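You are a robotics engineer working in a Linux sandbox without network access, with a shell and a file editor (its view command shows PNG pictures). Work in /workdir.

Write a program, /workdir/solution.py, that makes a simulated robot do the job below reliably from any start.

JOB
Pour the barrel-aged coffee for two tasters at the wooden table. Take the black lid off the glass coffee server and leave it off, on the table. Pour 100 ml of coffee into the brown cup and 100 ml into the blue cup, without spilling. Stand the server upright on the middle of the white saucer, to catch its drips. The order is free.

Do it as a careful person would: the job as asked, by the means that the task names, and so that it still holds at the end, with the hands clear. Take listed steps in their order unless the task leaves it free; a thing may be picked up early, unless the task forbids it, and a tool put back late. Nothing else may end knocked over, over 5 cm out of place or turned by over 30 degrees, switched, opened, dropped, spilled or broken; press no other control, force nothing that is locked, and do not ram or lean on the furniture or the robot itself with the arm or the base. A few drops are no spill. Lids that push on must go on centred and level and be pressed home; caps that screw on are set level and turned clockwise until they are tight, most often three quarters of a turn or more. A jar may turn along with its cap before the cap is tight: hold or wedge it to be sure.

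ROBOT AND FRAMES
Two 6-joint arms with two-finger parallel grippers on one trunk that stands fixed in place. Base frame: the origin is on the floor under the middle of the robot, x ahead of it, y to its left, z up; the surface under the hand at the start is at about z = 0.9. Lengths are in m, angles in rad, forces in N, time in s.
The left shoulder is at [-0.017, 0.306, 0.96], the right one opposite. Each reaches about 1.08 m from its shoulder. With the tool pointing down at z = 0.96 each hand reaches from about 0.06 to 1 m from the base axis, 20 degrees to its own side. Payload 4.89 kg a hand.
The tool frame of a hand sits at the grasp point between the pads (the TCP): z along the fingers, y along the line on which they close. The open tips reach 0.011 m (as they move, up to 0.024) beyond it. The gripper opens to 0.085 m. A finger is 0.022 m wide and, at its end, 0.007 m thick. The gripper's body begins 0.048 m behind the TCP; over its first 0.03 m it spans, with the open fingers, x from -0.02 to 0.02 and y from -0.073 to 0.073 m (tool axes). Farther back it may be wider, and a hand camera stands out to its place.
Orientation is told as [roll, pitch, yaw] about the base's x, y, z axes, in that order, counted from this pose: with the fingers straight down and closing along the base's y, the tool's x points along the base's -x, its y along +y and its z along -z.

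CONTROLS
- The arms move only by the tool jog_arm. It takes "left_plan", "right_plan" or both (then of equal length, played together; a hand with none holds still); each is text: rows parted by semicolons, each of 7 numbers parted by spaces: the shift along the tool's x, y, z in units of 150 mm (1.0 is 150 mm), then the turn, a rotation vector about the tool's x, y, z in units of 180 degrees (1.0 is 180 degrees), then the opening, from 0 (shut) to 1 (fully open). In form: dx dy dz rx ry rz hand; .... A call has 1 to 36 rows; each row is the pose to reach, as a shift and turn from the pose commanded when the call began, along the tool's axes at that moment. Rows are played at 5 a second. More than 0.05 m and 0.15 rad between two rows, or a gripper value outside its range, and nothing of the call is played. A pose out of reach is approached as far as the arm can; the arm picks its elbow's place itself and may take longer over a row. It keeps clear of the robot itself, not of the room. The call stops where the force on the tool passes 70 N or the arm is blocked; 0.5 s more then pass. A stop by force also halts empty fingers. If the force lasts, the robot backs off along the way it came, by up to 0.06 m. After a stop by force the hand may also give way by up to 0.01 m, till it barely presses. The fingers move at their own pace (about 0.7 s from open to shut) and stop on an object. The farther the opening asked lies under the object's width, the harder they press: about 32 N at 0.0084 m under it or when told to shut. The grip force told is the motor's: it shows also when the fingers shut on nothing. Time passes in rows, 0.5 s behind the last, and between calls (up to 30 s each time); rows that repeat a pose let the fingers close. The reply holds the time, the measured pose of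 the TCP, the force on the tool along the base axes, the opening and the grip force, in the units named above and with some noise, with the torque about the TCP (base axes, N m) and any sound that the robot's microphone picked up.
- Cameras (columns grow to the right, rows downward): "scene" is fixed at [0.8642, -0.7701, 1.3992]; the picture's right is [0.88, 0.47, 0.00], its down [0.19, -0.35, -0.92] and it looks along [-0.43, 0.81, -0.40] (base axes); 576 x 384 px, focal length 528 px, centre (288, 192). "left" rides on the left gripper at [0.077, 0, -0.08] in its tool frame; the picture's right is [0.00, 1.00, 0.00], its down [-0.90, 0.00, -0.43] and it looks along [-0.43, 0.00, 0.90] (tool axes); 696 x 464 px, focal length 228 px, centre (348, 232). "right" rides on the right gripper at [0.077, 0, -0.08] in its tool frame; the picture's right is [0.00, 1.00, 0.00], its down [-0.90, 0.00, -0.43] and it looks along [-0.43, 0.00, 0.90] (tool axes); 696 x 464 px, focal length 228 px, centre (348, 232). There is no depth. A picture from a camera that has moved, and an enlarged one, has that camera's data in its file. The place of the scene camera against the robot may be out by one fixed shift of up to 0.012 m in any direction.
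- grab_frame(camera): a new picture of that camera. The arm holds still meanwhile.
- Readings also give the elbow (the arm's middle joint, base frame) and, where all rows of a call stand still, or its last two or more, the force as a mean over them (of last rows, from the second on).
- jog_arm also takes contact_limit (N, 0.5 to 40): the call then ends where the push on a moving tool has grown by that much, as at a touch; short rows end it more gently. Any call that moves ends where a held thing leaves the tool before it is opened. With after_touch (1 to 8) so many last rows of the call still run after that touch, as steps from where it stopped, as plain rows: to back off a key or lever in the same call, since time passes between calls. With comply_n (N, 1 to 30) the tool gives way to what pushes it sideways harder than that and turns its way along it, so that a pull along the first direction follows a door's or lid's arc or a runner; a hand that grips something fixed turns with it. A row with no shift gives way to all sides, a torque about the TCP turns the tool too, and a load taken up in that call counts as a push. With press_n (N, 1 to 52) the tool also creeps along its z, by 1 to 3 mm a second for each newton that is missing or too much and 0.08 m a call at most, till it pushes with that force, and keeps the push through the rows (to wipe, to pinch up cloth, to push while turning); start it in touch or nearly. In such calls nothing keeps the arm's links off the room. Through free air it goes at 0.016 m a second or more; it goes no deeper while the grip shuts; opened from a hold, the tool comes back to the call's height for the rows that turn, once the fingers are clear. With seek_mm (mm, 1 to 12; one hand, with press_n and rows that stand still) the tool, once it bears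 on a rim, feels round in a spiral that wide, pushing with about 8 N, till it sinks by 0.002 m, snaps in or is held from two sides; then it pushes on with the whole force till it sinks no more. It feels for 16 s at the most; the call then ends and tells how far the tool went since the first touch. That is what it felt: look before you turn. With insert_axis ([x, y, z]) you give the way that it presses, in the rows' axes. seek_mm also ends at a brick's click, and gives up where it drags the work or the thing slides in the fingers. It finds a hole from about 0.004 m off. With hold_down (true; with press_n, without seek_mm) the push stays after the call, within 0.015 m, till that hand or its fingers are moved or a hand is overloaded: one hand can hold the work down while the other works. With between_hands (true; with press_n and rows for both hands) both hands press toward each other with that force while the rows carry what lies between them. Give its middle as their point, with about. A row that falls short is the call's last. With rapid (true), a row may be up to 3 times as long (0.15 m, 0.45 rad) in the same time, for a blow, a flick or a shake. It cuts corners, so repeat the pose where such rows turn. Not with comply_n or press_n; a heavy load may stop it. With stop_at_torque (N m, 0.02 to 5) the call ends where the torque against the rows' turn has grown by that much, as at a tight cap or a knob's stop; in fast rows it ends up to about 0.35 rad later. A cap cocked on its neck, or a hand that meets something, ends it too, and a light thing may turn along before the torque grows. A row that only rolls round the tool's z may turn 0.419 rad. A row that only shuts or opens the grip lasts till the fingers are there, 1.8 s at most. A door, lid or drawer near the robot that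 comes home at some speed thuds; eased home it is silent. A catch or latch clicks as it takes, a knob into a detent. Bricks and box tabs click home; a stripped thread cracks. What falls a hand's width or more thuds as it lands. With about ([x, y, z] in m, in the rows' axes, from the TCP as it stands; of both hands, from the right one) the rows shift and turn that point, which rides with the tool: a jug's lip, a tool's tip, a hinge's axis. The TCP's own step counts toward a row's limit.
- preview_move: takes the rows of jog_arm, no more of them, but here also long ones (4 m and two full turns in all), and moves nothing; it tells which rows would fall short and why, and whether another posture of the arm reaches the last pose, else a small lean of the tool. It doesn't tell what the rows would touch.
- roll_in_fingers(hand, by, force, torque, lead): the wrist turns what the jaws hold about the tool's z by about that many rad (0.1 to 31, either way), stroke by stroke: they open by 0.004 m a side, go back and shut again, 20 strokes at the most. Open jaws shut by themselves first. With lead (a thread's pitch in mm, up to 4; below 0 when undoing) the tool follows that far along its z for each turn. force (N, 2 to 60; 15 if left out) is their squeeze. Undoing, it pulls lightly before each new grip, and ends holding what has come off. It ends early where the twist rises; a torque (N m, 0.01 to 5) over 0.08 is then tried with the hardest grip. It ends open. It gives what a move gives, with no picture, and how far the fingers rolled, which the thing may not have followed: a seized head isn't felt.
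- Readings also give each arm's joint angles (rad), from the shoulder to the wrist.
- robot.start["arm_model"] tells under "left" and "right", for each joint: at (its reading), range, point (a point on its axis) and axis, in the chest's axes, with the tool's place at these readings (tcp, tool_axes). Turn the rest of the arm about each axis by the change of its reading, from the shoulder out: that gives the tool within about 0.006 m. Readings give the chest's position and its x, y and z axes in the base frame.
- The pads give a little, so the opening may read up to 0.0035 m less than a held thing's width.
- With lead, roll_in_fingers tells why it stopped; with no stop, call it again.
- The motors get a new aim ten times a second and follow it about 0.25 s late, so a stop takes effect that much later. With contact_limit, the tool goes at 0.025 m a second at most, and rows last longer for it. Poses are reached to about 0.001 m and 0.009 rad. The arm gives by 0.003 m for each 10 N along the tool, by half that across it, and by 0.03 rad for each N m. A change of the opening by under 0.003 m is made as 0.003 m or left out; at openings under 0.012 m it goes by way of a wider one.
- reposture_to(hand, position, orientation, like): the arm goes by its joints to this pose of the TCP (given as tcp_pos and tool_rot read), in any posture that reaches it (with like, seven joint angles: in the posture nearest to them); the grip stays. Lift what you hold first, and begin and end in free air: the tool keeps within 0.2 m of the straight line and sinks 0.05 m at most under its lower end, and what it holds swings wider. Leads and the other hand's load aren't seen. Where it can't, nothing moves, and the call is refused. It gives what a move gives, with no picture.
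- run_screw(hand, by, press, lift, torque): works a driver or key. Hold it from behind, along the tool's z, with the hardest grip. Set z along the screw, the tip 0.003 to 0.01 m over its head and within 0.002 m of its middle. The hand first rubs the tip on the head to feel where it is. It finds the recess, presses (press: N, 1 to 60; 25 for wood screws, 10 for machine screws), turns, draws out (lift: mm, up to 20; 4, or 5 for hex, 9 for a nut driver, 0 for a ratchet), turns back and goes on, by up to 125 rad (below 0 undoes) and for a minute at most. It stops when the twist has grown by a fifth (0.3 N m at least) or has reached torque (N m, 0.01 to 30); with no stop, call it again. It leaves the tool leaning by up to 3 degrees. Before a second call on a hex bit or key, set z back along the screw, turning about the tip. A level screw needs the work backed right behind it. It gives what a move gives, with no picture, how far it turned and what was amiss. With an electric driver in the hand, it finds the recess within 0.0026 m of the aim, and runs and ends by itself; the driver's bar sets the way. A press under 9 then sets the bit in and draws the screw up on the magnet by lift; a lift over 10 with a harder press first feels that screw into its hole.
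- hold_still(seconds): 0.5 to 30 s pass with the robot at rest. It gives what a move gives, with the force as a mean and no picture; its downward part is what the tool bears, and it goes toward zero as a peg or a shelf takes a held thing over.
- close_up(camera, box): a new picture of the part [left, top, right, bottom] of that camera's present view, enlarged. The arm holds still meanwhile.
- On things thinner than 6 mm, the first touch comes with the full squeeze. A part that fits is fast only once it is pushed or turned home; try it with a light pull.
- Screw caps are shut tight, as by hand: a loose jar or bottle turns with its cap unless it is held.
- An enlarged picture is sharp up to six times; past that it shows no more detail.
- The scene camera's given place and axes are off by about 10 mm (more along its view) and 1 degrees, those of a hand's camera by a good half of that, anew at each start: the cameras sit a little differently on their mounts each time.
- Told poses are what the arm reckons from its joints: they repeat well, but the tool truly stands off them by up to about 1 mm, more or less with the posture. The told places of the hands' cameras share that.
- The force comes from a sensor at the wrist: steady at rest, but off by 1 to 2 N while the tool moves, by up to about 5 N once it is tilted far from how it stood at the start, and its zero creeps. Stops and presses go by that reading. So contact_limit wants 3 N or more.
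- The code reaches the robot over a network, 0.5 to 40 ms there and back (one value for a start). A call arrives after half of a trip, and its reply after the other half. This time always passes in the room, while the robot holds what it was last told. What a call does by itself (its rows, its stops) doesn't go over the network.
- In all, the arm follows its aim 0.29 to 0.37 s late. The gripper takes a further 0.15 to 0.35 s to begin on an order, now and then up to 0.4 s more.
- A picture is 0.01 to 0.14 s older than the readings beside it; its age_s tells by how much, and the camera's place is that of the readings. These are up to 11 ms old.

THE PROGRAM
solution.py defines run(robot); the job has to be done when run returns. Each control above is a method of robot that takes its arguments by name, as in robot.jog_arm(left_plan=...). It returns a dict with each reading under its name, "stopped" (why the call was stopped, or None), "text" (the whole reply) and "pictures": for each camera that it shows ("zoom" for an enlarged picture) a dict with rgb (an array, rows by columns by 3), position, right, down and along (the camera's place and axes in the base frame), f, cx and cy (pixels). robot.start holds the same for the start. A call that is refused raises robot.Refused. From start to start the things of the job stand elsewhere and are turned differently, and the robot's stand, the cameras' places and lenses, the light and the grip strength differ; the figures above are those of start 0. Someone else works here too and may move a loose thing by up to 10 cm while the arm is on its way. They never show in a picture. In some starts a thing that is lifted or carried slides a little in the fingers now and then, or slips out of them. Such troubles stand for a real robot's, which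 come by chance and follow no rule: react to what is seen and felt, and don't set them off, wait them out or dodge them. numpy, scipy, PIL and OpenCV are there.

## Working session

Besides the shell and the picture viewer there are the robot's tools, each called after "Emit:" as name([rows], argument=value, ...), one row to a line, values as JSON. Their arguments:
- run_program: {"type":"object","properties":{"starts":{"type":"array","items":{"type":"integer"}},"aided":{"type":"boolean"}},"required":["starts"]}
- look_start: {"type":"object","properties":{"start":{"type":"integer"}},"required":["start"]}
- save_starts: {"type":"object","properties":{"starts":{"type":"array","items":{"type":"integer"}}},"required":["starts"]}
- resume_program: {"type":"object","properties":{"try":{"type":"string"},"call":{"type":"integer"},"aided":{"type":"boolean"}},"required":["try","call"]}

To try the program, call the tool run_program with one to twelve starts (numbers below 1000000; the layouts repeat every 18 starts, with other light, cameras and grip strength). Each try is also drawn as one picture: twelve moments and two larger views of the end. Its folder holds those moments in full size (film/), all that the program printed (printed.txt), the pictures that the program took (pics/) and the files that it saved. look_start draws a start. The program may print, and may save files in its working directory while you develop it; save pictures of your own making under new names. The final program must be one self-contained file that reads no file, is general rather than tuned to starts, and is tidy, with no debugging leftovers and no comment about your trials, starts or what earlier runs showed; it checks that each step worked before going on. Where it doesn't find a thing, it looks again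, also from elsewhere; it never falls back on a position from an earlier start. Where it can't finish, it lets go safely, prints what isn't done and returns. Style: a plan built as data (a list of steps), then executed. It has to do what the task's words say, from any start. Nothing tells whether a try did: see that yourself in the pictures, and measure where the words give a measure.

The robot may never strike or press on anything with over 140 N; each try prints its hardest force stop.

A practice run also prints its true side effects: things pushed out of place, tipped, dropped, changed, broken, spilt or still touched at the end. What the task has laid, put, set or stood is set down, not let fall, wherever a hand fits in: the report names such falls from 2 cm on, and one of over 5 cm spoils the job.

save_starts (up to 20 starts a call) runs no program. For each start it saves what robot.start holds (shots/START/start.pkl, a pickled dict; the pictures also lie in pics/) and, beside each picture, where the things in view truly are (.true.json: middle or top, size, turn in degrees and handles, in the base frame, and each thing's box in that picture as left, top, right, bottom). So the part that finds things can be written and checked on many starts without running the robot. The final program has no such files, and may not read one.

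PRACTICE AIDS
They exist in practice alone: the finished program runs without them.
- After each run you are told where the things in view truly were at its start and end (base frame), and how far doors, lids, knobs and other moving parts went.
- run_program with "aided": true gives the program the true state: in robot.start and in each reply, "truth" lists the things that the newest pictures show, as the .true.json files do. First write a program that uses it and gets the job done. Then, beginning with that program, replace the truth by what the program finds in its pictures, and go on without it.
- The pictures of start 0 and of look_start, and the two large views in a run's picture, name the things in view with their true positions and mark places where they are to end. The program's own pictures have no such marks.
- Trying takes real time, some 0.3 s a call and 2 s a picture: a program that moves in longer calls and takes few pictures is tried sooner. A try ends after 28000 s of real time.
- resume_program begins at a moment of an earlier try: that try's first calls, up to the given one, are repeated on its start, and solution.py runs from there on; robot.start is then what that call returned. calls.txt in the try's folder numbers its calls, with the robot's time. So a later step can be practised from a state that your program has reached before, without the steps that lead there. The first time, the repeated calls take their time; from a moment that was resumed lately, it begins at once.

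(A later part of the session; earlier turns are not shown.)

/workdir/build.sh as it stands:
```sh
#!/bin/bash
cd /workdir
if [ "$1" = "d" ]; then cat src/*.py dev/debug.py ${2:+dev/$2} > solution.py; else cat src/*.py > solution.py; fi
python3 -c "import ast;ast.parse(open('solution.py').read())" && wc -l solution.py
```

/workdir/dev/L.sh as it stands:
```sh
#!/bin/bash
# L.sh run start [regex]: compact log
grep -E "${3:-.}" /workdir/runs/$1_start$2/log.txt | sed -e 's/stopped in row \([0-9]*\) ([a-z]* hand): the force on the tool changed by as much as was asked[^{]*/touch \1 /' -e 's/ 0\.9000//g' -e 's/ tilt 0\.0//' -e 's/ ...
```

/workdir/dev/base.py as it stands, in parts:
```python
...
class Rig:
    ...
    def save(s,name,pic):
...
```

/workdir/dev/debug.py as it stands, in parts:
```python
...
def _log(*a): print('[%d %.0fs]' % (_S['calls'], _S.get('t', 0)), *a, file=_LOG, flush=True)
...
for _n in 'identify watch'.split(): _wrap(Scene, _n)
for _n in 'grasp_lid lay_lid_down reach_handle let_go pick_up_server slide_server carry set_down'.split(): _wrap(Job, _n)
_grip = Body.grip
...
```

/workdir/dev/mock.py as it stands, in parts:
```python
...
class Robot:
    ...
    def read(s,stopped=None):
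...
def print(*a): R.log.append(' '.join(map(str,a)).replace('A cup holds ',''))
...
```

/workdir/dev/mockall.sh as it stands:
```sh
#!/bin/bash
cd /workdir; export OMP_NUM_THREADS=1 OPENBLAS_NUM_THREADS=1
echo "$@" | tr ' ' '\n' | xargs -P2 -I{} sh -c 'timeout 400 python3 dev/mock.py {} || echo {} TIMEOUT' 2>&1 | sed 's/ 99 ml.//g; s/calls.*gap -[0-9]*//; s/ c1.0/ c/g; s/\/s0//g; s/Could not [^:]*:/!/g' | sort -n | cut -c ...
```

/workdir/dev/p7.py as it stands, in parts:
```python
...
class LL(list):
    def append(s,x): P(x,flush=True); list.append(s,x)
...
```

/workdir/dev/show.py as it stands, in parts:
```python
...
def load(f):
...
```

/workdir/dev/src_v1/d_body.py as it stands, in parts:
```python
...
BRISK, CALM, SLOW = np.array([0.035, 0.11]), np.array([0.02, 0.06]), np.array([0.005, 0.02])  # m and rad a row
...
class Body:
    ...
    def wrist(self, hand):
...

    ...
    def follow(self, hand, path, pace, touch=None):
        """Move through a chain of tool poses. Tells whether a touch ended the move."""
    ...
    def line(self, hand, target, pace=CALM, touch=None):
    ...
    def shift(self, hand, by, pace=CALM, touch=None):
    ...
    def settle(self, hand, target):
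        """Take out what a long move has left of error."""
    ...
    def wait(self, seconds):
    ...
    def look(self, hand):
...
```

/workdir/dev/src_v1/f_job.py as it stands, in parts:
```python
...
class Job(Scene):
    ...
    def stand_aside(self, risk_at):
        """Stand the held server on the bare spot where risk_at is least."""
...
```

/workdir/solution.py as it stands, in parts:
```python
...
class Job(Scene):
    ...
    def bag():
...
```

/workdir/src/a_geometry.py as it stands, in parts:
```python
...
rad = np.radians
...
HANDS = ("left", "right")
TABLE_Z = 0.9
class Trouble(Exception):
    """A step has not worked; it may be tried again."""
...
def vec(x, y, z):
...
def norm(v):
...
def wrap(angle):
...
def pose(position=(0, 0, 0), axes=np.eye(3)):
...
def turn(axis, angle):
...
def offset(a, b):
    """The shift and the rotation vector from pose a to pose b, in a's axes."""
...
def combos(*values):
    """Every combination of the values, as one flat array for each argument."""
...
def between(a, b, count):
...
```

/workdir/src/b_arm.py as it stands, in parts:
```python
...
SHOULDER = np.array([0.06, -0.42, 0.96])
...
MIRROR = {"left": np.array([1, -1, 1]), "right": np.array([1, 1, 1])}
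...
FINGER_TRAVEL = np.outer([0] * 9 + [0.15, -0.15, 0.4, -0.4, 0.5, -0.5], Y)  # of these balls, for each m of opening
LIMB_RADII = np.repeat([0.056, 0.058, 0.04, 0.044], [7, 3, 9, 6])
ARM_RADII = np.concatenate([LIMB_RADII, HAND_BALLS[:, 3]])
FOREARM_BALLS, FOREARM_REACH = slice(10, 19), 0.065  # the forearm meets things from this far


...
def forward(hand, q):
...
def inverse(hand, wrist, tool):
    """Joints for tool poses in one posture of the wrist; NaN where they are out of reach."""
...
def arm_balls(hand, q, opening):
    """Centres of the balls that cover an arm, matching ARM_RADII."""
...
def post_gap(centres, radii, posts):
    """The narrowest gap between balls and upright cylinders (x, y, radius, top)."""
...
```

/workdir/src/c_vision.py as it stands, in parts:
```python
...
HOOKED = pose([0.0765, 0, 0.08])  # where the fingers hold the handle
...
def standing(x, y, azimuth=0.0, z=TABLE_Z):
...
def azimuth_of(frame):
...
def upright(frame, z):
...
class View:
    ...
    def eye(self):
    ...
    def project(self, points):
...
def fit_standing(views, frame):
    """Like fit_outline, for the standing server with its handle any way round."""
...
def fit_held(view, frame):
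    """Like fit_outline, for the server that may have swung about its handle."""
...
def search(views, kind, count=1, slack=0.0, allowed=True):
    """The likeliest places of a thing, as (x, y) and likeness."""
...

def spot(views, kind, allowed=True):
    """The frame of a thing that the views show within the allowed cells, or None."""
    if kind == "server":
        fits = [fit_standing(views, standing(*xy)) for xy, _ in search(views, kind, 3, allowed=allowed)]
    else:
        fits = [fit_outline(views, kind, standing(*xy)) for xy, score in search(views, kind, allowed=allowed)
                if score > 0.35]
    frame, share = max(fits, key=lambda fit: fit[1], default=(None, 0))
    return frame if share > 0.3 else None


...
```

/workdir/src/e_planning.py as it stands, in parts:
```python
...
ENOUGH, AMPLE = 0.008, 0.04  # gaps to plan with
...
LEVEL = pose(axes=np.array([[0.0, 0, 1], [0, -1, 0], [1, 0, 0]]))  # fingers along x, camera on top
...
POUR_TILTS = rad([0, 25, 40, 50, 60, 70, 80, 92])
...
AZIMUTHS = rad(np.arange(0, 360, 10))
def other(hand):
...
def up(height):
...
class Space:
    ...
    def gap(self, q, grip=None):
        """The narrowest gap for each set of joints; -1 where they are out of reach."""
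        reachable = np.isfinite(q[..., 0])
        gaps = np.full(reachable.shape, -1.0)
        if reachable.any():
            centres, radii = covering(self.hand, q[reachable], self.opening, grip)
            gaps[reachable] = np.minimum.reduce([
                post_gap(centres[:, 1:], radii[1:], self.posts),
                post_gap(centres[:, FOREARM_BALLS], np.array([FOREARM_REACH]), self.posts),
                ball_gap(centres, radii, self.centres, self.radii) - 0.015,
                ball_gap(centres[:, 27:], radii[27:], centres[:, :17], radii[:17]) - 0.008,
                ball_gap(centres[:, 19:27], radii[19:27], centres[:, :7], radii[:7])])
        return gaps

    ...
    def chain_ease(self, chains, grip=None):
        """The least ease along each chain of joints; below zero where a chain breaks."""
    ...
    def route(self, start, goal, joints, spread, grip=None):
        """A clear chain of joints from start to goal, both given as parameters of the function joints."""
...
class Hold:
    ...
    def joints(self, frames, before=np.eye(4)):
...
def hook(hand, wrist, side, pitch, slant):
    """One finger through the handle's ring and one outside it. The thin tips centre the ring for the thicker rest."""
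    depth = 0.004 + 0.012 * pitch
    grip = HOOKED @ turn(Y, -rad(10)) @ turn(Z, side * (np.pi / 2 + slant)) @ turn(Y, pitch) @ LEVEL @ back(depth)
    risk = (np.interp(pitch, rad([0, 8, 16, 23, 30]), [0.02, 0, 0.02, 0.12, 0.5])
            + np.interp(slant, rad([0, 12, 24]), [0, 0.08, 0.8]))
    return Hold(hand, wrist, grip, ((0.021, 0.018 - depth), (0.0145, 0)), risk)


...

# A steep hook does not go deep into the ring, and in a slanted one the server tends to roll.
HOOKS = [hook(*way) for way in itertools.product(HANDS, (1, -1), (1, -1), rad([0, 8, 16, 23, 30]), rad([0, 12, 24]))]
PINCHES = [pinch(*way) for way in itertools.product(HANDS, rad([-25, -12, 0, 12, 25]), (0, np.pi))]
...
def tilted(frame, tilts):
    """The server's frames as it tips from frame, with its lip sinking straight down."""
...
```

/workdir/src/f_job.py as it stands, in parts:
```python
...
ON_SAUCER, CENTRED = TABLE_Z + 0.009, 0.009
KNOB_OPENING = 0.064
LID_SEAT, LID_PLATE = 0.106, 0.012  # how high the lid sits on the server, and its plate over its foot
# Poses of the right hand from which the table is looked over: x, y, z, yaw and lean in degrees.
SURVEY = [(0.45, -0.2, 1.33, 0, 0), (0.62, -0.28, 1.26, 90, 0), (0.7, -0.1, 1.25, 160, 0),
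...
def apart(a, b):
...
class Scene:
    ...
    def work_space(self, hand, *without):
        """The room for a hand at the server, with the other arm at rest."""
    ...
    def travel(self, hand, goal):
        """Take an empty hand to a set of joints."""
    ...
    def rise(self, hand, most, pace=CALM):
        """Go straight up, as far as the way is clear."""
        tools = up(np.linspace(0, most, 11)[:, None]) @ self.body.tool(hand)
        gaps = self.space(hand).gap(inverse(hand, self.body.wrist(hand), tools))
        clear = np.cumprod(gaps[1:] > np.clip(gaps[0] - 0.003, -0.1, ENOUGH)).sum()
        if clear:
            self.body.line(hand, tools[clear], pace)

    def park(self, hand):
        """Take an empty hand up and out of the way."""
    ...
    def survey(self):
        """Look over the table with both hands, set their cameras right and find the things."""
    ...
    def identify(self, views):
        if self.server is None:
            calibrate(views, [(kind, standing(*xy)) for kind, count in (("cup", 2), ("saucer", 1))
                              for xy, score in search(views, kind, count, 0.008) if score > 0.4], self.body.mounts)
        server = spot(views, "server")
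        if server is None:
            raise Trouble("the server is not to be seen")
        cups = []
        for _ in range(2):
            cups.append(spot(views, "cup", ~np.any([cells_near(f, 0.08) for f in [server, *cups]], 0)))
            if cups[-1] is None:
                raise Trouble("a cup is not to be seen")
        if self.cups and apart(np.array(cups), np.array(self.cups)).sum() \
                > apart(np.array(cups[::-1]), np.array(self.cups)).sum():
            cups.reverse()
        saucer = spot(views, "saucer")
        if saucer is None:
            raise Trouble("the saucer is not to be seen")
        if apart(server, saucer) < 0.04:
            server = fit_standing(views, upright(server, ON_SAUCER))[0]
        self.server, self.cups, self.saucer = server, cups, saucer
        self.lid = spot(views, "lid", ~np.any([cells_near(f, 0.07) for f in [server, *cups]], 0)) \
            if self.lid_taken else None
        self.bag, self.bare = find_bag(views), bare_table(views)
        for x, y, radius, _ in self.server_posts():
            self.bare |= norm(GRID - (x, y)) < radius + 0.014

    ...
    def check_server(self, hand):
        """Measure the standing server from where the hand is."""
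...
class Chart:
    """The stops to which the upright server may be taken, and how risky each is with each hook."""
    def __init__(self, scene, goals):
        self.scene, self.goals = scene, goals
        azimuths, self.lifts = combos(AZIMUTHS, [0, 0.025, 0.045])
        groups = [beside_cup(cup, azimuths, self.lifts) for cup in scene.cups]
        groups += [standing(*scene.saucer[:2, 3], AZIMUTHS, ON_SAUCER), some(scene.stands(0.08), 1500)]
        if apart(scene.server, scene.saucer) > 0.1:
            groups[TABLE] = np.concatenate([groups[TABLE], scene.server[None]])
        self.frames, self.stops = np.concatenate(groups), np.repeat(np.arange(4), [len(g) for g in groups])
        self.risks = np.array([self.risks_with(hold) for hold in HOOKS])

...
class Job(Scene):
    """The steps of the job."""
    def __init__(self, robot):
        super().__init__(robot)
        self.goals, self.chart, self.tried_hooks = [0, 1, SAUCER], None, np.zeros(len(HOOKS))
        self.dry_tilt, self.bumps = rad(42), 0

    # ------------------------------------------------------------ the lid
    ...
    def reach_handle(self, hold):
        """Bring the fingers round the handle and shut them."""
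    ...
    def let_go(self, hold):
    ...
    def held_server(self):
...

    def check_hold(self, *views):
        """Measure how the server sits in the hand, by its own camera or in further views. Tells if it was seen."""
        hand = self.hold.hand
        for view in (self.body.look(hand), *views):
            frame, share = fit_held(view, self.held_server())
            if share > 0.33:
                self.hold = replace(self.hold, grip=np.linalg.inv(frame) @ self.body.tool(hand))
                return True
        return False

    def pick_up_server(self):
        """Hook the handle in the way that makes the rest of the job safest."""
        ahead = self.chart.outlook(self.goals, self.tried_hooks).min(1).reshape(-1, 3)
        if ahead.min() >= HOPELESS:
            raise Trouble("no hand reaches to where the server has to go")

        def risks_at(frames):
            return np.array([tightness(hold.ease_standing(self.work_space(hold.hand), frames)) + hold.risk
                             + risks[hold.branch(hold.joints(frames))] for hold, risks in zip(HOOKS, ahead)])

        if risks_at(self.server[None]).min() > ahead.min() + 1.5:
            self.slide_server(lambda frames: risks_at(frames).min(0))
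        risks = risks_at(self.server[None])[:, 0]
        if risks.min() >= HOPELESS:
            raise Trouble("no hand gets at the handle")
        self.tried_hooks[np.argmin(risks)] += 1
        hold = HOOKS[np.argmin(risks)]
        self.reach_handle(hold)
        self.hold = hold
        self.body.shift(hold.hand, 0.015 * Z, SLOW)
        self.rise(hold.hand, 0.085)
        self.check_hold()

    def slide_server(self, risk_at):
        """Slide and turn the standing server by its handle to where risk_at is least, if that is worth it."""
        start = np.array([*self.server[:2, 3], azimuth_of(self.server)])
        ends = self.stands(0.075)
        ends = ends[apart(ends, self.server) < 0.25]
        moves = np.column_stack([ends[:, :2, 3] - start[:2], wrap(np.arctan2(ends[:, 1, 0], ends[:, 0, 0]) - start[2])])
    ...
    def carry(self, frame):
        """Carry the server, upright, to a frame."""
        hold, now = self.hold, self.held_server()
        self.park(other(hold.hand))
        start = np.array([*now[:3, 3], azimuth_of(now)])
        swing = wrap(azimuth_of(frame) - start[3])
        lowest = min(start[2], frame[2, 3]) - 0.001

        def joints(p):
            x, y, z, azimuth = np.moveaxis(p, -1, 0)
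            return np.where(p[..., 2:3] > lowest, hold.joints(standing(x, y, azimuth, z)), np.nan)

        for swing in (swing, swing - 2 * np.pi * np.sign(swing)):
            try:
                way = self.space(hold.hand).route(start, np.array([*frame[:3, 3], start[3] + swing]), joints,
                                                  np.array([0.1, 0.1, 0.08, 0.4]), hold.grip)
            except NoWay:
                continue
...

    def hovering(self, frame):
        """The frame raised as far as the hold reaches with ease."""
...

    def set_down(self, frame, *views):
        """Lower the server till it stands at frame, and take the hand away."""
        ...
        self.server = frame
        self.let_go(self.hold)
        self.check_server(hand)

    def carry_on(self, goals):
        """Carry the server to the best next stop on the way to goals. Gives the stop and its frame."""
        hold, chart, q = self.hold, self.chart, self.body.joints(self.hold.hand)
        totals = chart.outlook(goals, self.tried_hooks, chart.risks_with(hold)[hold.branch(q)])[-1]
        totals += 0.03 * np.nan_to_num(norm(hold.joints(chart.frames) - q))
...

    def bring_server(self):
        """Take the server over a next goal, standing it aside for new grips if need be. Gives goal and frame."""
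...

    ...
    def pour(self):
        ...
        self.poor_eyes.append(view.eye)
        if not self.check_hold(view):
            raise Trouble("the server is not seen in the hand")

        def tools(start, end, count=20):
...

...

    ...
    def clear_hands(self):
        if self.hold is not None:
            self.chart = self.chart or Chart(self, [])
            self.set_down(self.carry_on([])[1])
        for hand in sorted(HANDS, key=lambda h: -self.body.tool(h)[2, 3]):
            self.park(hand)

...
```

```bash
cd /workdir; cat > dev/y32.py <<'E'

def run(robot):
    j=Job(robot); b=j.body; np.set_printoptions(precision=3); h='left'
    c=np.array([t for t in robot.start['truth'] if t['name']=='coffee bag'][0]['centre'])
    j.park('right'); j.park(h); b.opening[h]=0.0
    j.travel('right',inverse('right',-1,pose([0.62,0.03,1.09])@turn(Z,1.75)@turn(Y,-0.1)@LEVEL))
    d=c*MIRROR[h]-SHOULDER; upper=c[0]<0.5
    q0=math.atan2(d[1],d[0])-math.asin((0.138 if upper else 0.007)/norm(d[:2]))
    def Q(q1): return np.array([q0,q1,1.85-q1 if not upper else 0.45,(1.85 if not upper else q1+0.45),-1.3,0.0])
    j.travel(h,Q(0.5)); out=[]
    for q1 in np.arange(0.9,1.2,0.012):
        b.follow(h,forward(h,Q(q1))[None],SLOW)
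        v=b.look('right'); u=v.project(c+0.02*Z).round().astype(int); out.append((b.joints(h),v.rgb[max(u[1]-80,0):u[1]+80,u[0]-70:u[0]+70].astype(np.uint8)))
        if 'leant' in b.readings['text']: break
    _pk.dump((c,out),open('bag.pkl','wb'))
E
./build.sh d y32.py
```

```text
1611 solution.py
```

Emit:
run_program(starts=[4,9], aided=true)

```text
start 4: the program ran to its end; ended at 66 s after 87 calls; force stops 0; side effects: bag is still touched; picture: runs/035_start4/film.png
truly, at the start (base frame, m): coffee server middle [0.53, -0.143, 0.96], turned 85.0 degrees; coffee cup middle [0.397, -0.08, 0.929], turned -88.0 degrees; coffee cup middle [0.431, 0.251, 0.929], turned -178.0 degrees; saucer middle [0.829, 0.116, 0.91], turned -83.0 degrees; server lid middle [0.531, -0.132, 1.017], turned 85.0 degrees; coffee bag middle [0.592, 0.381, 0.992], turned 71.0 degrees; kitchen scale middle [0.84, -0.18, 0.909], turned 90.0 degrees
truly, at the end (base frame, m): coffee server middle [0.53, -0.143, 0.96], turned 85.0 degrees; coffee cup middle [0.397, -0.08, 0.929], turned -88.0 degrees; coffee cup middle [0.431, 0.251, 0.929], turned -178.0 degrees; saucer middle [0.829, 0.116, 0.91], turned -83.0 degrees; teaspoon middle [0.83, 0.28, 0.907], turned 174.0 degrees
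truly, parts that move: kitchen scale tare button slides from 0 (shut) to 2 (open) mm: -0 at the start, -0 to -0 on the way, -0 at the end

start 9: the program ran to its end; ended at 77 s after 91 calls; force stops 0; side effects: bag is still touched; picture: runs/035_start9/film.png
truly, at the start (base frame, m): coffee server middle [0.531, -0.04, 0.96], turned -137.0 degrees; coffee cup middle [0.295, -0.042, 0.929], turned -40.0 degrees; coffee cup middle [0.571, 0.166, 0.929], turned -99.0 degrees; saucer middle [0.8, -0.018, 0.91], turned 95.0 degrees; server lid middle [0.523, -0.048, 1.017], turned -137.0 degrees; coffee bag middle [0.422, 0.331, 0.992], turned 71.0 degrees; kitchen scale middle [0.84, -0.23, 0.909], turned 90.0 degrees; teaspoon middle [0.83, 0.23, 0.907], turned 174.0 degrees; kitchen scale tare button middle [0.926, -0.175, 0.919], slid to -0.0 (shut 0.0, open 0.002)
truly, at the end (base frame, m): coffee server middle [0.531, -0.04, 0.96], turned -137.0 degrees; coffee cup middle [0.295, -0.042, 0.929], turned -40.0 degrees; coffee cup middle [0.571, 0.166, 0.929], turned -99.0 degrees; saucer middle [0.8, -0.018, 0.91], turned 95.0 degrees
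truly, parts that move: kitchen scale tare button slides from 0 (shut) to 2 (open) mm: -0 at the start, -0 to -0 on the way, -0 at the end
```

```bash
cd /workdir; python3 - <<'E'
exec(open('dev/show.py').read().split("if __name__")[0])
np.set_printoptions(precision=3)
rows=[]
for k in (4,9):
    c,out=pickle.load(open(f'runs/035_start{k}/bag.pkl','rb')); g0=cv2.cvtColor(out[0][1],cv2.COLOR_RGB2GRAY).astype(np.float32)
    for q,im in out:
        g=cv2.cvtColor(im,cv2.COLOR_RGB2GRAY).astype(np.float32); B=arm_balls('left',q,0); seg=B[10:19] if k==4 else B[:7]
        z=np.interp(c[0],seg[:,0],seg[:,2]); m=cv2.matchTemplate(g,g0[70:100,55:85],cv2.TM_CCOEFF_NORMED); p=np.unravel_index(m.argmax(),m.shape)
        print(k,'%.3f z %.3f'%(q[1],z),p[0]-70,p[1]-55,'%.2f'%m.max(),end=' | ')
    print(); rows.append(np.hstack([o[1] for o in out[::3][:8]]))
w=min(r.shape[1] for r in rows); Image.fromarray(np.vstack([r[:,:w] for r in rows])).resize((int(w*1.4),448)).save('dev/o.png')
E
```

```text
4 0.899 z 1.167 0 0 1.00 | 4 0.909 z 1.164 0 -1 1.00 | 4 0.923 z 1.160 0 -1 1.00 | 4 0.939 z 1.157 0 -1 1.00 | 4 0.948 z 1.154 0 0 1.00 | 4 0.958 z 1.151 0 -1 1.00 | 4 0.977 z 1.147 0 -1 1.00 | 4 0.981 z 1.144 0 -1 1.00 | 4 0.997 z 1.140 0 -1 1.00 | 4 1.007 z 1.137 0 -1 1.00 | 4 1.018 z 1.133 0 -1 1.00 | 4 1.031 z 1.130 0 -1 0.99 | 4 1.051 z 1.124 0 -1 0.99 | 4 1.054 z 1.123 0 -1 0.98 | 4 1.070 z 1.118 0 -1 0.98 | 4 1.079 z 1.115 0 -2 0.97 | 4 1.094 z 1.111 1 -2 0.96 | 4 1.107 z 1.106 1 0 0.95 | 4 1.117 z 1.103 1 -1 0.95 | 4 1.127 z 1.100 1 -1 0.94 | 4 1.138 z 1.095 2 -2 0.93 | 4 1.154 z 1.091 3 -2 0.93 | 4 1.159 z 1.088 3 -1 0.92 | 4 1.178 z 1.083 4 -2 0.91 | 4 1.189 z 1.079 4 -2 0.89 | Traceback (most recent call last):
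  File "<stdin>", line 5, in <module>
cv2.error: OpenCV(4.12.0) /io/opencv/modules/imgproc/src/color.cpp:199: error: (-215:Assertion failed) !_src.empty() in function 'cvtColor'
```

View /workdir/dev/o.png

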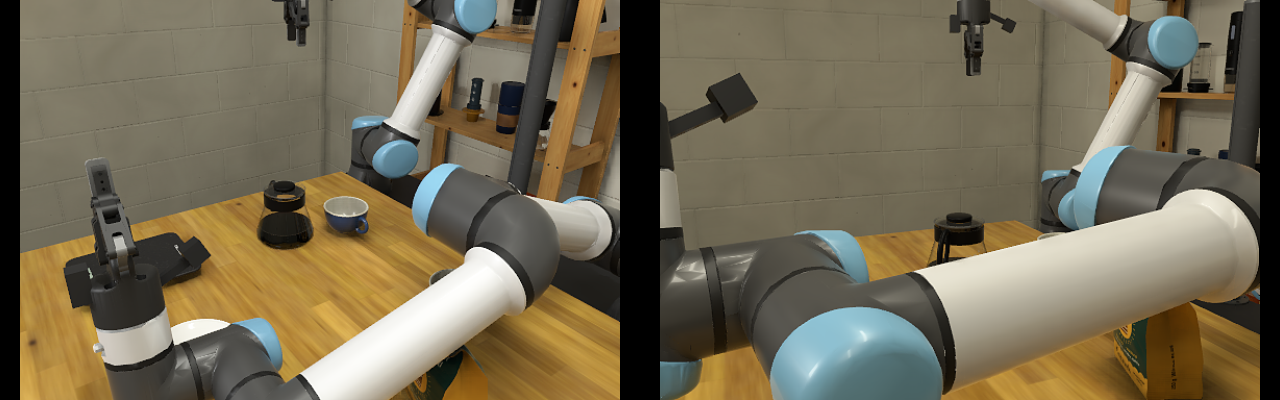

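```bash
cd /workdir; export OMP_NUM_THREADS=1 OPENBLAS_NUM_THREADS=1; python3 - <<'E'
import sys; sys.path.insert(0,'dev'); from ed import *
sub('src/b_arm.py','''FOREARM_BALLS, FOREARM_REACH = slice(10, 19), 0.065  # the forearm meets things from this far
''','','np.repeat([0.056, 0.058, 0.04, 0.044], [7, 3, 9, 6])','np.repeat([0.056, 0.058, 0.04, 0.05, 0.067, 0.044], [7, 3, 7, 1, 1, 6])')
sub('src/e_planning.py','''                post_gap(centres[:, FOREARM_BALLS], np.array([FOREARM_REACH]), self.posts),
''','')
E
time dev/mockall.sh 13 11 0 5 10 17
```

```text
0 30s  L-1/-1/p16 c (0.90,0.03,100) R-1/-1/p16 c s0.7 (0.72,0.10,140) Done.
5 28s  L-1/+1/p8 c c s0.5 (1.00,0.08,-120) Done.
10 29s  R+1/-1/p23 c c s0.6 (0.94,0.07,160) Done.
11 24s  pinch left R-1/-1/p8 c0.4 (0.38,-0.21,100) R+1/+1/p16/s24 HIGH45 c s0.7 (0.40,0.02,30) Done.
13 32s  L+1/-1/p23/s12 (0.50,-0.05,-40) R-1/+1/p16 c c (0.38,0.19,0) L+1/+1/p30/s12 s0.7 (1.06,0.11,-170) Done.
17 27s  R+1/+1/p23/s12 c c s0.7 (0.96,0.06,-50) Done.
real	1m29.205s
user	2m40.324s
sys	0m11.142s
```

```bash
cd /workdir; export OMP_NUM_THREADS=1; for k in 20 11; do W=175 dev/L.sh 029 $k '\] held' | head -7; done; python3 dev/show.py $(for k in 20 11; do grep '\] held' runs/029_start$k/log.txt | head -3 | sed "s/\[\([0-9]*\) .*/\1/" | while read n; do ls runs/029_start$k/v$(printf %03d $n)_server.pkl; done; done)
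```

```text
[77 136s] held right 1 0.5085 -0.2729 0.9973 az -110.2 tilt 1.2 share 0.48 moved [-1.4 -1.8 -2.4] [ 0.4 -0.8 2. ] T(0.5104 -0.2746 0.9970 az -113 tilt 1)
[83 146s] held right 1 0.2897 0.0500 0.9912 az -79.2 tilt 1.7 share 0.27 moved [-0.4 1.2 -0.5] [1.3 0.6 0.6] T(0.2916 0.0472 0.9920 az -83 tilt 1)
[83 146s] held left 1 0.2887 0.0431 0.9915 az -80.9 tilt 1.7 share 0.19 moved [ 6.2 -1. -0.2] [-1.8 -0.1 -1.1] T(0.2916 0.0472 0.9920 az -83 tilt 1)
[91 184s] held right 1 0.2652 0.0482 0.9906 az -99.3 tilt 2.2 share 0.29 moved [1.1 2. 0.2] [2.3 0.1 0.9] T(0.2655 0.0470 0.9900 az -103 tilt 1)
[91 184s] held left 1 0.2616 0.0432 0.9911 az -100.6 tilt 1.7 share 0.32 moved [ 6.7 -0.6 0.7] [-1.1 -0.9 -0.4] T(0.2655 0.0470 0.9900 az -103 tilt 1)
[101 219s] held right 1 0.2649 0.0481 0.9921 az -100.3 tilt 1.8 share 0.30 moved [1.8 2. 0.8] [ 1.7 -0.2 -0.1] T(0.2655 0.0470 0.9910 az -103 tilt 1)
[101 219s] held left 1 0.2591 0.0411 0.9893 az -99.9 tilt 1.5 share 0.53 moved [ 9.8 -2.5 -1.9] [-1.4 -0.9 0.3] T(0.2655 0.0470 0.9910 az -103 tilt 1)
[98 158s] held right 1 0.8404 0.1156 1.0077 az -73.0 tilt 26.3 share 0.13 moved [-16.1 -18.9 8.5] [-23.5 10.6 -9.1] T(0.9275 0.0594 0.9090 az -139 tilt 58)
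[113 200s] held right 1 1.0131 -0.2885 1.0457 az -73.1 tilt 22.4 share 0.25 moved [ -4. -41.6 10.3] [-21.9 5.5 8.3] T(1.0928 -0.3503 0.9450 az -150 tilt 59)
[113 200s] held left 1 1.0077 -0.2661 1.0447 az -75.9 tilt 26.0 share 0.41 moved [-27. -43.2 9.4] [-25.4 6.2 5.9] T(1.0928 -0.3513 0.9450 az -150 tilt 59)
```

View /workdir/dev/o.png

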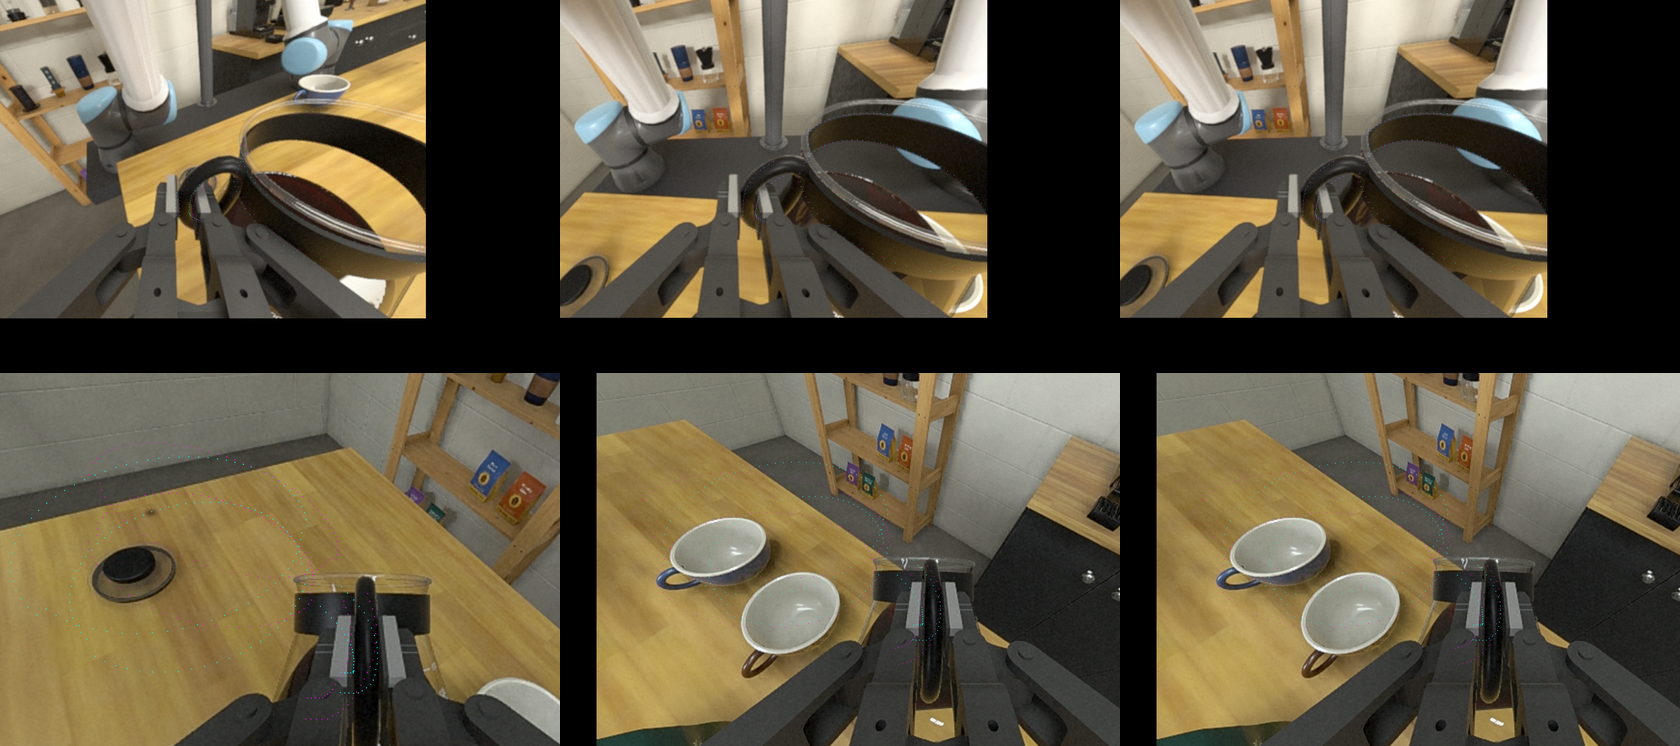

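```bash
cd /workdir; W=150 dev/L.sh 029 11 '\] (grip right|ml|STOP)' | sed -n 1,14p; echo; grep -hE '\] ml' runs/02[79]*/log.txt | sed 's/.* w \([0-9.]*\) .*/\1/' | sort | uniq -c | tr '\n' ' '; for k in 13 5 7; do W=150 dev/L.sh 027 $k '\] (held|> reach)'; done;  W=150 dev/L.sh 027 11 '\] (held|> reach)' | head -6
```

```text
[45 71s] STOP touch 6 {'left': ([0.8881, 0.1586, 1.0372], [0.1, -0.2, 2.1], 0.0645)}
[52 81s] STOP touch 7 {'left': ([0.81, 0.3007, 0.9351], [-0.3, -0.4, 1.8], 0.0453)}
[86 143s] grip right 0.021 -> 0.0207 [0.8542, -0.0081, 1.0156] [1.7, 0.6, 0.2]
[89 149s] grip right 0 -> 0.0108 [0.8903, 0.0318, 0.9888] [1.0, 0.5, 0.0]
[90 151s] grip right 0.0145 -> 0.0144 [0.8902, 0.0317, 0.9887] [1.6, 0.3, 0.3]
[93 154s] grip right 0 -> 0.0105 [0.8959, 0.038, 0.9835] [2.3, -0.1, -0.1]
[114 200s] ml 0.0 tilt 25.95 [59] w 0.0099 off [array([ 46., -79., -55.])]
[117 208s] ml 0.0 tilt 41.64 [66] w 0.0105 off [array([ 29., -55., 9.])]
[120 212s] ml 0.0 tilt 45.20 [69] w 0.0105 off [array([ 28., -53., 11.])]
[123 215s] ml 0.0 tilt 48.75 [71] w 0.0105 off [array([ 26., -50., 14.])]
[126 218s] ml 0.0 tilt 52.24 [73] w 0.0105 off [array([ 24., -48., 16.])]
[129 222s] ml 0.0 tilt 55.85 [76] w 0.0105 off [array([ 21., -46., 19.])]
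[132 225s] ml 0.0 tilt 59.24 [78] w 0.0105 off [array([ 20., -43., 22.])]
[135 228s] ml 0.0 tilt 62.61 [80] w 0.0105 off [array([ 19., -40., 23.])]

      1 0.0099      20 0.0103      83 0.0104      81 0.0105     134 0.0108      79 0.0109       2 0.0112 [56 85s] > reach_handle ('left', 1, '-1/p23/s0')
[81 135s] held left 1 0.5594 -0.2403 1.0001 az -11.0 tilt 0.9 share 0.51 moved [0.7 2. 0.8] [-0.1 -0.8 -1. ] T(0.5589 -0.2420 0.9980 az -10 tilt 1)
[90 155s] held left 1 0.3050 -0.0116 0.9914 az -68.9 tilt 0.5 share 0.35 moved [ 0.1 -0.5 -0.2] [ 0.2 -0.4 1.3] T(0.3031 -0.0124 0.9900 az -70 tilt 0)
[139 238s] held left 1 0.3789 -0.0899 0.9899 az -78.7 tilt 0.5 share 0.37 moved [-0.4 -0. 0. ] [-0.1 0.3 1.3] T(0.3782 -0.0908 0.9870 az -81 tilt 1)
[155 259s] > reach_handle ('right', -1, '+1/p16/s0')
[176 284s] held right 1 0.3789 -0.0920 1.0027 az -77.2 tilt 0.3 share 0.52 moved [ 0.6 -3.4 2.2] [0.2 0.2 2.7] T(0.3798 -0.0909 1.0000 az -79 tilt 0)
[182 297s] held right 1 0.6568 0.0561 0.9899 az -69.7 tilt 0.6 share 0.55 moved [ 0.3 -0.5 0.1] [-0.2 -0.2 0.2] T(0.6585 0.0577 0.9870 az -72 tilt 1)
[225 378s] held right 1 0.3412 0.2298 0.9919 az 1.0 tilt 1.9 share 0.33 moved [ 0.7 -1.5 1.7] [ 1.2 -0.8 1.1] T(0.3397 0.2324 0.9870 az -2 tilt 0)
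[241 400s] > reach_handle ('left', 1, '+1/p23/s24')
[262 425s] held left 1 0.3400 0.2290 1.0028 az -0.9 tilt 1.2 share 0.45 moved [ 2.8 -3.5 2.6] [-1. -1.2 0.9] T(0.3377 0.2314 1.0000 az -2 tilt 0)
[275 457s] held left 1 1.0586 0.1108 0.9946 az 176.0 tilt 5.3 share 0.56 moved [ 0.7 -2.2 -5.2] [-5.2 -2.2 -4. ] T(1.0603 0.1064 0.9900 az 177 tilt 3)
[56 85s] > reach_handle ('left', -1, '+1/p8/s0')
[107 183s] > reach_handle ('left', -1, '+1/p16/s0')
[131 238s] held left 1 0.3876 -0.0983 0.9988 az -155.3 tilt 2.0 share 0.49 moved [-0.6 -0.1 -1.8] [-1.7 -1.1 -2.3] T(0.3871 -0.0999 0.9980 az -153 til
[137 250s] held left 1 0.6541 -0.0818 0.9910 az -147.9 tilt 1.1 share 0.41 moved [ 2. -1. 1.] [ 1. -0.3 2. ] T(0.6545 -0.0818 0.9890 az -147 tilt 2)
[191 340s] held left 1 0.3868 0.1344 0.9882 az -113.5 tilt 1.9 share 0.53 moved [-3.4 1. -1.6] [-2.2 1. -3.7] T(0.3857 0.1307 0.9870 az -109 tilt 1)
[237 423s] held left 1 1.0050 0.0774 0.9727 az -127.2 tilt 3.3 share 0.53 moved [-0.1 1.6 -0. ] [3.4 0.8 2.6] T(1.0016 0.0761 0.9710 az -126 tilt 2)
[56 88s] > reach_handle ('left', -1, '-1/p16/s0')
[80 131s] held left 1 0.7928 0.1489 0.9977 az 54.0 tilt 3.7 share 0.47 moved [ 2.7 -0.5 -1.7] [ 2.4 -2.8 3. ] T(0.7910 0.1471 0.9980 az 52 tilt 1)
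[86 142s] held left 1 0.8343 -0.1410 0.9905 az 60.8 tilt 2.4 share 0.51 moved [-2.7 -0.6 -1.4] [0.8 2. 0.9] T(0.8328 -0.1365 0.9870 az 57 tilt 3)
[150 240s] held left 1 0.5406 -0.0498 0.9903 az 41.3 tilt 0.6 share 0.52 moved [ 0.4 -0.1 0.2] [ 0.1 -0.7 1.1] T(0.5380 -0.0458 0.9880 az 37 tilt 3)
[166 262s] > reach_handle ('right', 1, '+1/p16/s12')
[187 287s] held right 1 0.5393 -0.0440 1.0013 az 37.8 tilt 0.3 share 0.53 moved [ 1. -1.3 1.3] [-0.2 0.4 0.8] T(0.5400 -0.0468 0.9990 az 37 tilt 0)
[195 305s] held right 1 1.0248 -0.1402 0.9903 az -89.2 tilt 1.2 share 0.63 moved [-2.4 -3.6 -0.2] [-1.2 -0.3 0.9] T(1.0250 -0.1417 0.9880 az -90 tilt 
[236 380s] held right 1 0.5416 -0.1263 0.9899 az -40.6 tilt 1.0 share 0.58 moved [-0.2 1.9 0.2] [ 0.5 0.7 -0.3] T(0.5405 -0.1296 0.9870 az -41 tilt 1)
[252 403s] > reach_handle ('left', 1, '-1/p16/s0')
[276 434s] held left 1 0.5422 -0.1374 0.9975 az -39.7 tilt 0.6 share 0.47 moved [ 2.1 -1.6 -1.8] [ 0.1 -0.4 1.2] T(0.5413 -0.1347 0.9980 az -40 tilt 0
[282 443s] held left 1 0.3855 -0.0744 0.9980 az -67.7 tilt 3.0 share 0.52 moved [-1.7 0.7 -1.4] [ 2.9 -0.6 2.4] T(0.3853 -0.0743 1.0000 az -71 tilt 0)
[56 87s] > reach_handle ('left', 1, None)
[79 130s] > reach_handle ('right', 1, '+1/p16/s24')
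[100 156s] held right 1 0.7847 0.0278 1.0025 az -38.6 tilt 1.4 share 0.57 moved [ 2.9 -2.9 2.9] [-0.5 -1.5 2. ] T(0.7846 0.0296 0.9990 az -42 tilt 0)
[106 171s] held right 1 1.0497 -0.2886 1.0137 az -80.8 tilt 3.1 share 0.67 moved [ 1.7 -4. -3. ] [-3.2 -0.2 -0.7] T(1.0536 -0.2868 1.0080 az -83 tilt 
[170 273s] held right 1 0.6974 -0.0529 0.9912 az -38.8 tilt 0.9 share 0.70 moved [-0.1 -3.2 0.2] [-1.1 -0.3 1.3] T(0.6976 -0.0504 0.9880 az -42 tilt 1
[186 295s] > reach_handle ('right', -1, '+1/p16/s0')
```

```bash
cd /workdir; export OMP_NUM_THREADS=1 OPENBLAS_NUM_THREADS=1; python3 - <<'E'
import sys; sys.path.insert(0,'dev'); from ed import *
J='src/f_job.py'
cut(J,'    def check_hold(','    def pick_up_server(','''    def swing(self, *views):
        """Measure how the server sits in the hand, by its own camera or in further views.

        Gives the angle by which it has swung out of the hook's pose; infinity if it is not seen."""
        expected = self.held_server()
        for view in (self.body.look(self.hold.hand), *views):
            frame, share = fit_held(view, expected)
            moved = np.linalg.inv(expected) @ frame
            angle = norm(offset(self.hook.grip, np.linalg.inv(moved) @ self.hold.grip)[3:])
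            if share > (0.17 if view.camera == self.hold.hand else 0.3) + 0.6 * angle:
                righted = upright(moved @ HOOKED, (moved @ HOOKED)[2, 3]) @ np.linalg.inv(HOOKED)
                self.hold = replace(self.hold, grip=np.linalg.inv(righted) @ self.hold.grip)
                self.lean = np.linalg.inv(righted) @ moved
                return angle
        return np.inf

''')
sub(J,'''        self.tried_hooks[np.argmin(risks)] += 1
        hold = HOOKS[np.argmin(risks)]
        self.reach_handle(hold)
        self.hold = hold
        self.body.shift(hold.hand, 0.015 * Z, SLOW)
        self.rise(hold.hand, 0.085)
        self.check_hold()
''','''        self.tried_hooks[np.argmin(risks)] += 1
        self.hook, self.lean = HOOKS[np.argmin(risks)], np.eye(4)
        self.reach_handle(self.hook)
        self.hold = self.hook
        self.body.shift(self.hook.hand, 0.025 * Z, SLOW / 2)
        self.body.wait(1.5)
        if self.swing() > rad(9):
            self.tried_hooks[np.argmin(risks)] += 3
            self.hold, self.lean = self.hook, np.eye(4)
            self.lower(self.server)
            raise Trouble("the server swings in the fingers")
        self.rise(self.hook.hand, 0.07)
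''','''        self.dry_tilt, self.bumps = rad(42), 0
''','''        self.hook = self.lean = None  # the hold as it was planned; how the server leans out of the measured one
        self.dry_tilt, self.bumps = rad(42), 0
''','''        hold, now = self.hold, self.held_server()
        self.park(other(hold.hand))
        start = np.array([*now[:3, 3], azimuth_of(now)])
''','''        hold, now = self.hold, self.held_server()
        self.park(other(hold.hand))
        space, shifts = self.space(hold.hand), vec(*combos(*[(-0.015, 0, 0.015)] * 3))
        ease = space.ease(hold.joints(pose(shifts) @ upright(now, now[2, 3])), hold.grip)
        start = np.array([*now[:3, 3] + shifts[np.argmax(ease.clip(max=ENOUGH) - 0.2 * norm(shifts))], azimuth_of(now)])
''','''                way = self.space(hold.hand).route(start, np.array([*frame[:3, 3], start[3] + swing]), joints,
                                                  np.array([0.1, 0.1, 0.08, 0.4]), hold.grip)
''','''                way = space.route(start, np.array([*frame[:3, 3], start[3] + swing]), joints,
                                  np.array([0.1, 0.1, 0.08, 0.4]), hold.grip)
''','''        gaps = self.space(hand).gap(inverse(hand, self.body.wrist(hand), tools))
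        clear = np.cumprod(gaps[1:] > np.clip(gaps[0] - 0.003, -0.1, ENOUGH)).sum()
''','''        ease = self.space(hand).ease(inverse(hand, self.body.wrist(hand), tools))
        clear = np.cumprod(ease[1:] > np.clip(ease[0] - 0.003, -0.1, ENOUGH)).sum()
''','''        if not self.check_hold(view):
            raise Trouble("the server is not seen in the hand")
''','''        if self.swing(view) > LOOSE:
            raise Trouble("the server does not sit well in the hand")
        if self.work_space(hand, index).chain_ease(self.hold.joints(tilted(frame, POUR_TILTS)), self.hold.grip) < 0:
            raise Trouble("there is no room to pour")
''','''KNOB_OPENING = 0.064
''','''KNOB_OPENING = 0.064
LOOSE = rad(15)  # a swing of the server in the fingers that calls for a new grip
''','''        if self.hold is not None:
            self.chart = self.chart or Chart(self, [])
            self.set_down(self.carry_on([])[1])
        for hand''','''        if self.hold is not None:
            self.stand_aside()
        for hand''','''            self.let_go(self.hold)
        if self.hold is None:
            self.survey()
''','''            self.let_go(self.hold)
        if self.hold is not None and self.swing() > LOOSE:
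            self.stand_aside()
        if self.hold is None:
            self.survey()
            self.chart = None
''','''    def bring_server(self):''','''    def stand_aside(self):
        self.chart = self.chart or Chart(self, self.goals)
        self.set_down(self.carry_on([])[1])

    def bring_server(self):''','combos(AZIMUTHS, [0, 0.025, 0.045])','combos(AZIMUTHS, [0, 0.025, 0.045, 0.07])',
'''        server = spot(views, "server")
        if server is None:
''','''        saucer = spot(views, "saucer")
        if saucer is None:
            raise Trouble("the saucer is not to be seen")
        server = spot(views, "server", guesses=[] if self.server is None else [self.server, upright(saucer, ON_SAUCER)])
        if server is None:
''','''        saucer = spot(views, "saucer")
        if saucer is None:
            raise Trouble("the saucer is not to be seen")
        if apart(server, saucer) < 0.04:
            server = fit_standing(views, upright(server, ON_SAUCER))[0]
''','''        server = fit_standing(views, upright(server, ON_SAUCER if apart(server, saucer) < 0.05 else TABLE_Z))[0]
''')
s=open(J).read()
a=s.index('        swing = wrap(azimuth_of(frame) - start[3])'); b=s.index('    def hovering')
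s=s[:a]+s[a:b].replace('for swing in (swing, swing - 2 * np.pi * np.sign(swing))','for angle in (nearest, nearest - 2 * np.pi * np.sign(nearest))').replace('swing = wrap','nearest = wrap').replace('+ swing','+ angle')+s[b:]
open(J,'w').write(s)
cut(J,'    def set_down(','    def carry_on(','''    def lower(self, frame):
        """Lower the server till it stands at frame, and take the hand away. Where there is room, it is set level."""
        body, hand, grip = self.body, self.hold.hand, self.hold.grip
        tools = between(frame @ np.linalg.inv(self.lean) @ grip, frame @ grip, 4)
        ease = self.work_space(hand).ease(inverse(hand, self.hold.wrist, tools))
        tool = tools[np.argmax(ease.clip(max=ENOUGH))]
        body.line(hand, up(0.018) @ tool)
        body.settle(hand, up(0.018) @ tool)
        for force in (5, 10):
            touched = body.line(hand, up(-0.012) @ tool, SLOW / 2, touch=force)
            if touched and body.tool(hand)[2, 3] < tool[2, 3] + 0.006:
                self.server = frame
                self.let_go(self.hold)
                return
        self.rise(hand, 0.06)
        raise Trouble("the server did not come to stand where it should")

    def set_down(self, frame, *views):
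        self.swing(*views)
        self.lower(frame)
        self.check_server(self.hook.hand)

''')
sub('src/c_vision.py','''def spot(views, kind, allowed=True):''','''def spot(views, kind, allowed=True, guesses=()):''',
'''        fits = [fit_standing(views, standing(*xy)) for xy, _ in search(views, kind, 3, allowed=allowed)]
''','''        places = [standing(*xy) for xy, _ in search(views, kind, 4, allowed=allowed)]
        fits = [fit_standing(views, frame) for frame in (*places, *guesses)]
''','share > 0.3 else None','share > 0.33 else None')
sub('src/e_planning.py','''np.interp(slant, rad([0, 12, 24]), [0, 0.08, 0.8]))''','''np.interp(slant, rad([0, 12, 18, 24]), [0, 0.08, 0.3, 0.9]))''',
'''# A steep hook does not go deep into the ring, and in a slanted one the server tends to roll.
HOOKS = [hook(*way) for way in itertools.product(HANDS, (1, -1), (1, -1), rad([0, 8, 16, 23, 30]), rad([0, 12, 24]))]''','''# A steep hook does not go deep into the ring, and in a slanted one the ring tends to turn off the finger.
HOOKS = [hook(*way) for way in
         itertools.product(HANDS, (1, -1), (1, -1), rad([0, 8, 16, 23, 30]), rad([0, 12, 18, 24]))]''')
sub('dev/debug.py','carry set_down','carry lower')
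E
cat >> dev/debug.py <<'E'
_sw = Job.swing
def _sw2(self, *v):
    r = _sw(self, *v); _log('swing %.1f' % np.degrees(r), 'lean', np.degrees(offset(np.eye(4), self.lean)[3:5]).round(1), 'total', (offset(HOOKED, np.linalg.inv(self.hook.grip @ np.linalg.inv(self.hold.grip)) @ HOOKED) * ([-1000] * 3 + [-57.3] * 3)).round(1)); return r
Job.swing = _sw2
E
cat > dev/y33.py <<'E'

_bc = beside_cup
def beside_cup(cup, azimuth, lift): return _bc(cup, azimuth, lift * 0 + 0.08)
E
dev/mockall.sh 11 13 14 2; ./build.sh d y33.py
```

```text
2 27s  R+1/-1/p16 c (0.54,-0.09,-120) L-1/+1/p8 c0.8 s0.5 (1.03,0.16,-120) Done.
11 18s  pinch left L-1/-1/p16 (0.46,-0.13,20) R+1/+1/p16/s18 HIGH70 c HIGH70 c s0.7 (0.40,0.02,40) Done.
13 30s  L+1/-1/p23/s12 (0.50,-0.05,-40) R-1/+1/p16 c c (0.38,0.19,0) L+1/+1/p30/s12 s0.7 (1.06,0.11,-170) Done.
14 24s  L-1/+1/p23 (0.66,-0.13,-100) R-1/+1/p8 c c s0.7 (0.28,-0.07,-70) Done.
1632 solution.py
```

Emit:
run_program(starts=[40,44], aided=true)

```text
start 40: the program ran to its end; ended at 369 s after 221 calls; force stops 0; side effects: none; picture: runs/036_start40/film.png
truly, at the start (base frame, m): coffee server middle [0.53, -0.143, 0.96], turned 85.0 degrees; coffee cup middle [0.397, -0.08, 0.929], turned -88.0 degrees; coffee cup middle [0.431, 0.251, 0.929], turned -178.0 degrees; saucer middle [0.829, 0.116, 0.91], turned -83.0 degrees; server lid middle [0.531, -0.132, 1.017], turned 85.0 degrees; coffee bag middle [0.592, 0.381, 0.992], turned 71.0 degrees
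truly, at the end (base frame, m): coffee server middle [0.834, 0.105, 0.971], turned 118.0 degrees; coffee cup middle [0.397, -0.08, 0.929], turned -87.0 degrees; coffee cup middle [0.431, 0.251, 0.929], turned -178.0 degrees; saucer middle [0.829, 0.115, 0.91], turned -85.0 degrees; coffee bag middle [0.592, 0.381, 0.992], turned 71.0 degrees
truly, parts that move: kitchen scale tare button slides from 0 (shut) to 2 (open) mm: -0 at the start, -0 to -0 on the way, -0 at the end
A cup holds 101 ml.
A cup holds 98 ml.
Done.

start 44: the program ran to its end; ended at 341 s after 214 calls; force stops 0; side effects: none; picture: runs/036_start44/film.png
truly, at the start (base frame, m): coffee server middle [0.6, -0.295, 0.96], turned 65.0 degrees; coffee cup middle [0.294, 0.102, 0.929], turned 160.0 degrees; coffee cup middle [0.542, 0.154, 0.929], turned -172.0 degrees; saucer middle [0.984, -0.04, 0.91], turned 75.0 degrees; coffee bag middle [0.508, 0.289, 0.992], turned 71.0 degrees; server lid middle [0.605, -0.285, 1.017], turned 65.0 degrees
truly, at the end (base frame, m): coffee server middle [0.987, -0.051, 0.971], turned 100.0 degrees; coffee cup middle [0.294, 0.102, 0.929], turned 160.0 degrees; coffee cup middle [0.542, 0.154, 0.929], turned -172.0 degrees; saucer middle [0.984, -0.04, 0.91], turned 75.0 degrees; coffee bag middle [0.508, 0.289, 0.992], turned 71.0 degrees
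truly, parts that move: kitchen scale tare button slides from 0 (shut) to 2 (open) mm: -0 at the start, -0 to -0 on the way, -0 at the end
A cup holds 101 ml.
A cup holds 99 ml.
Done.
```

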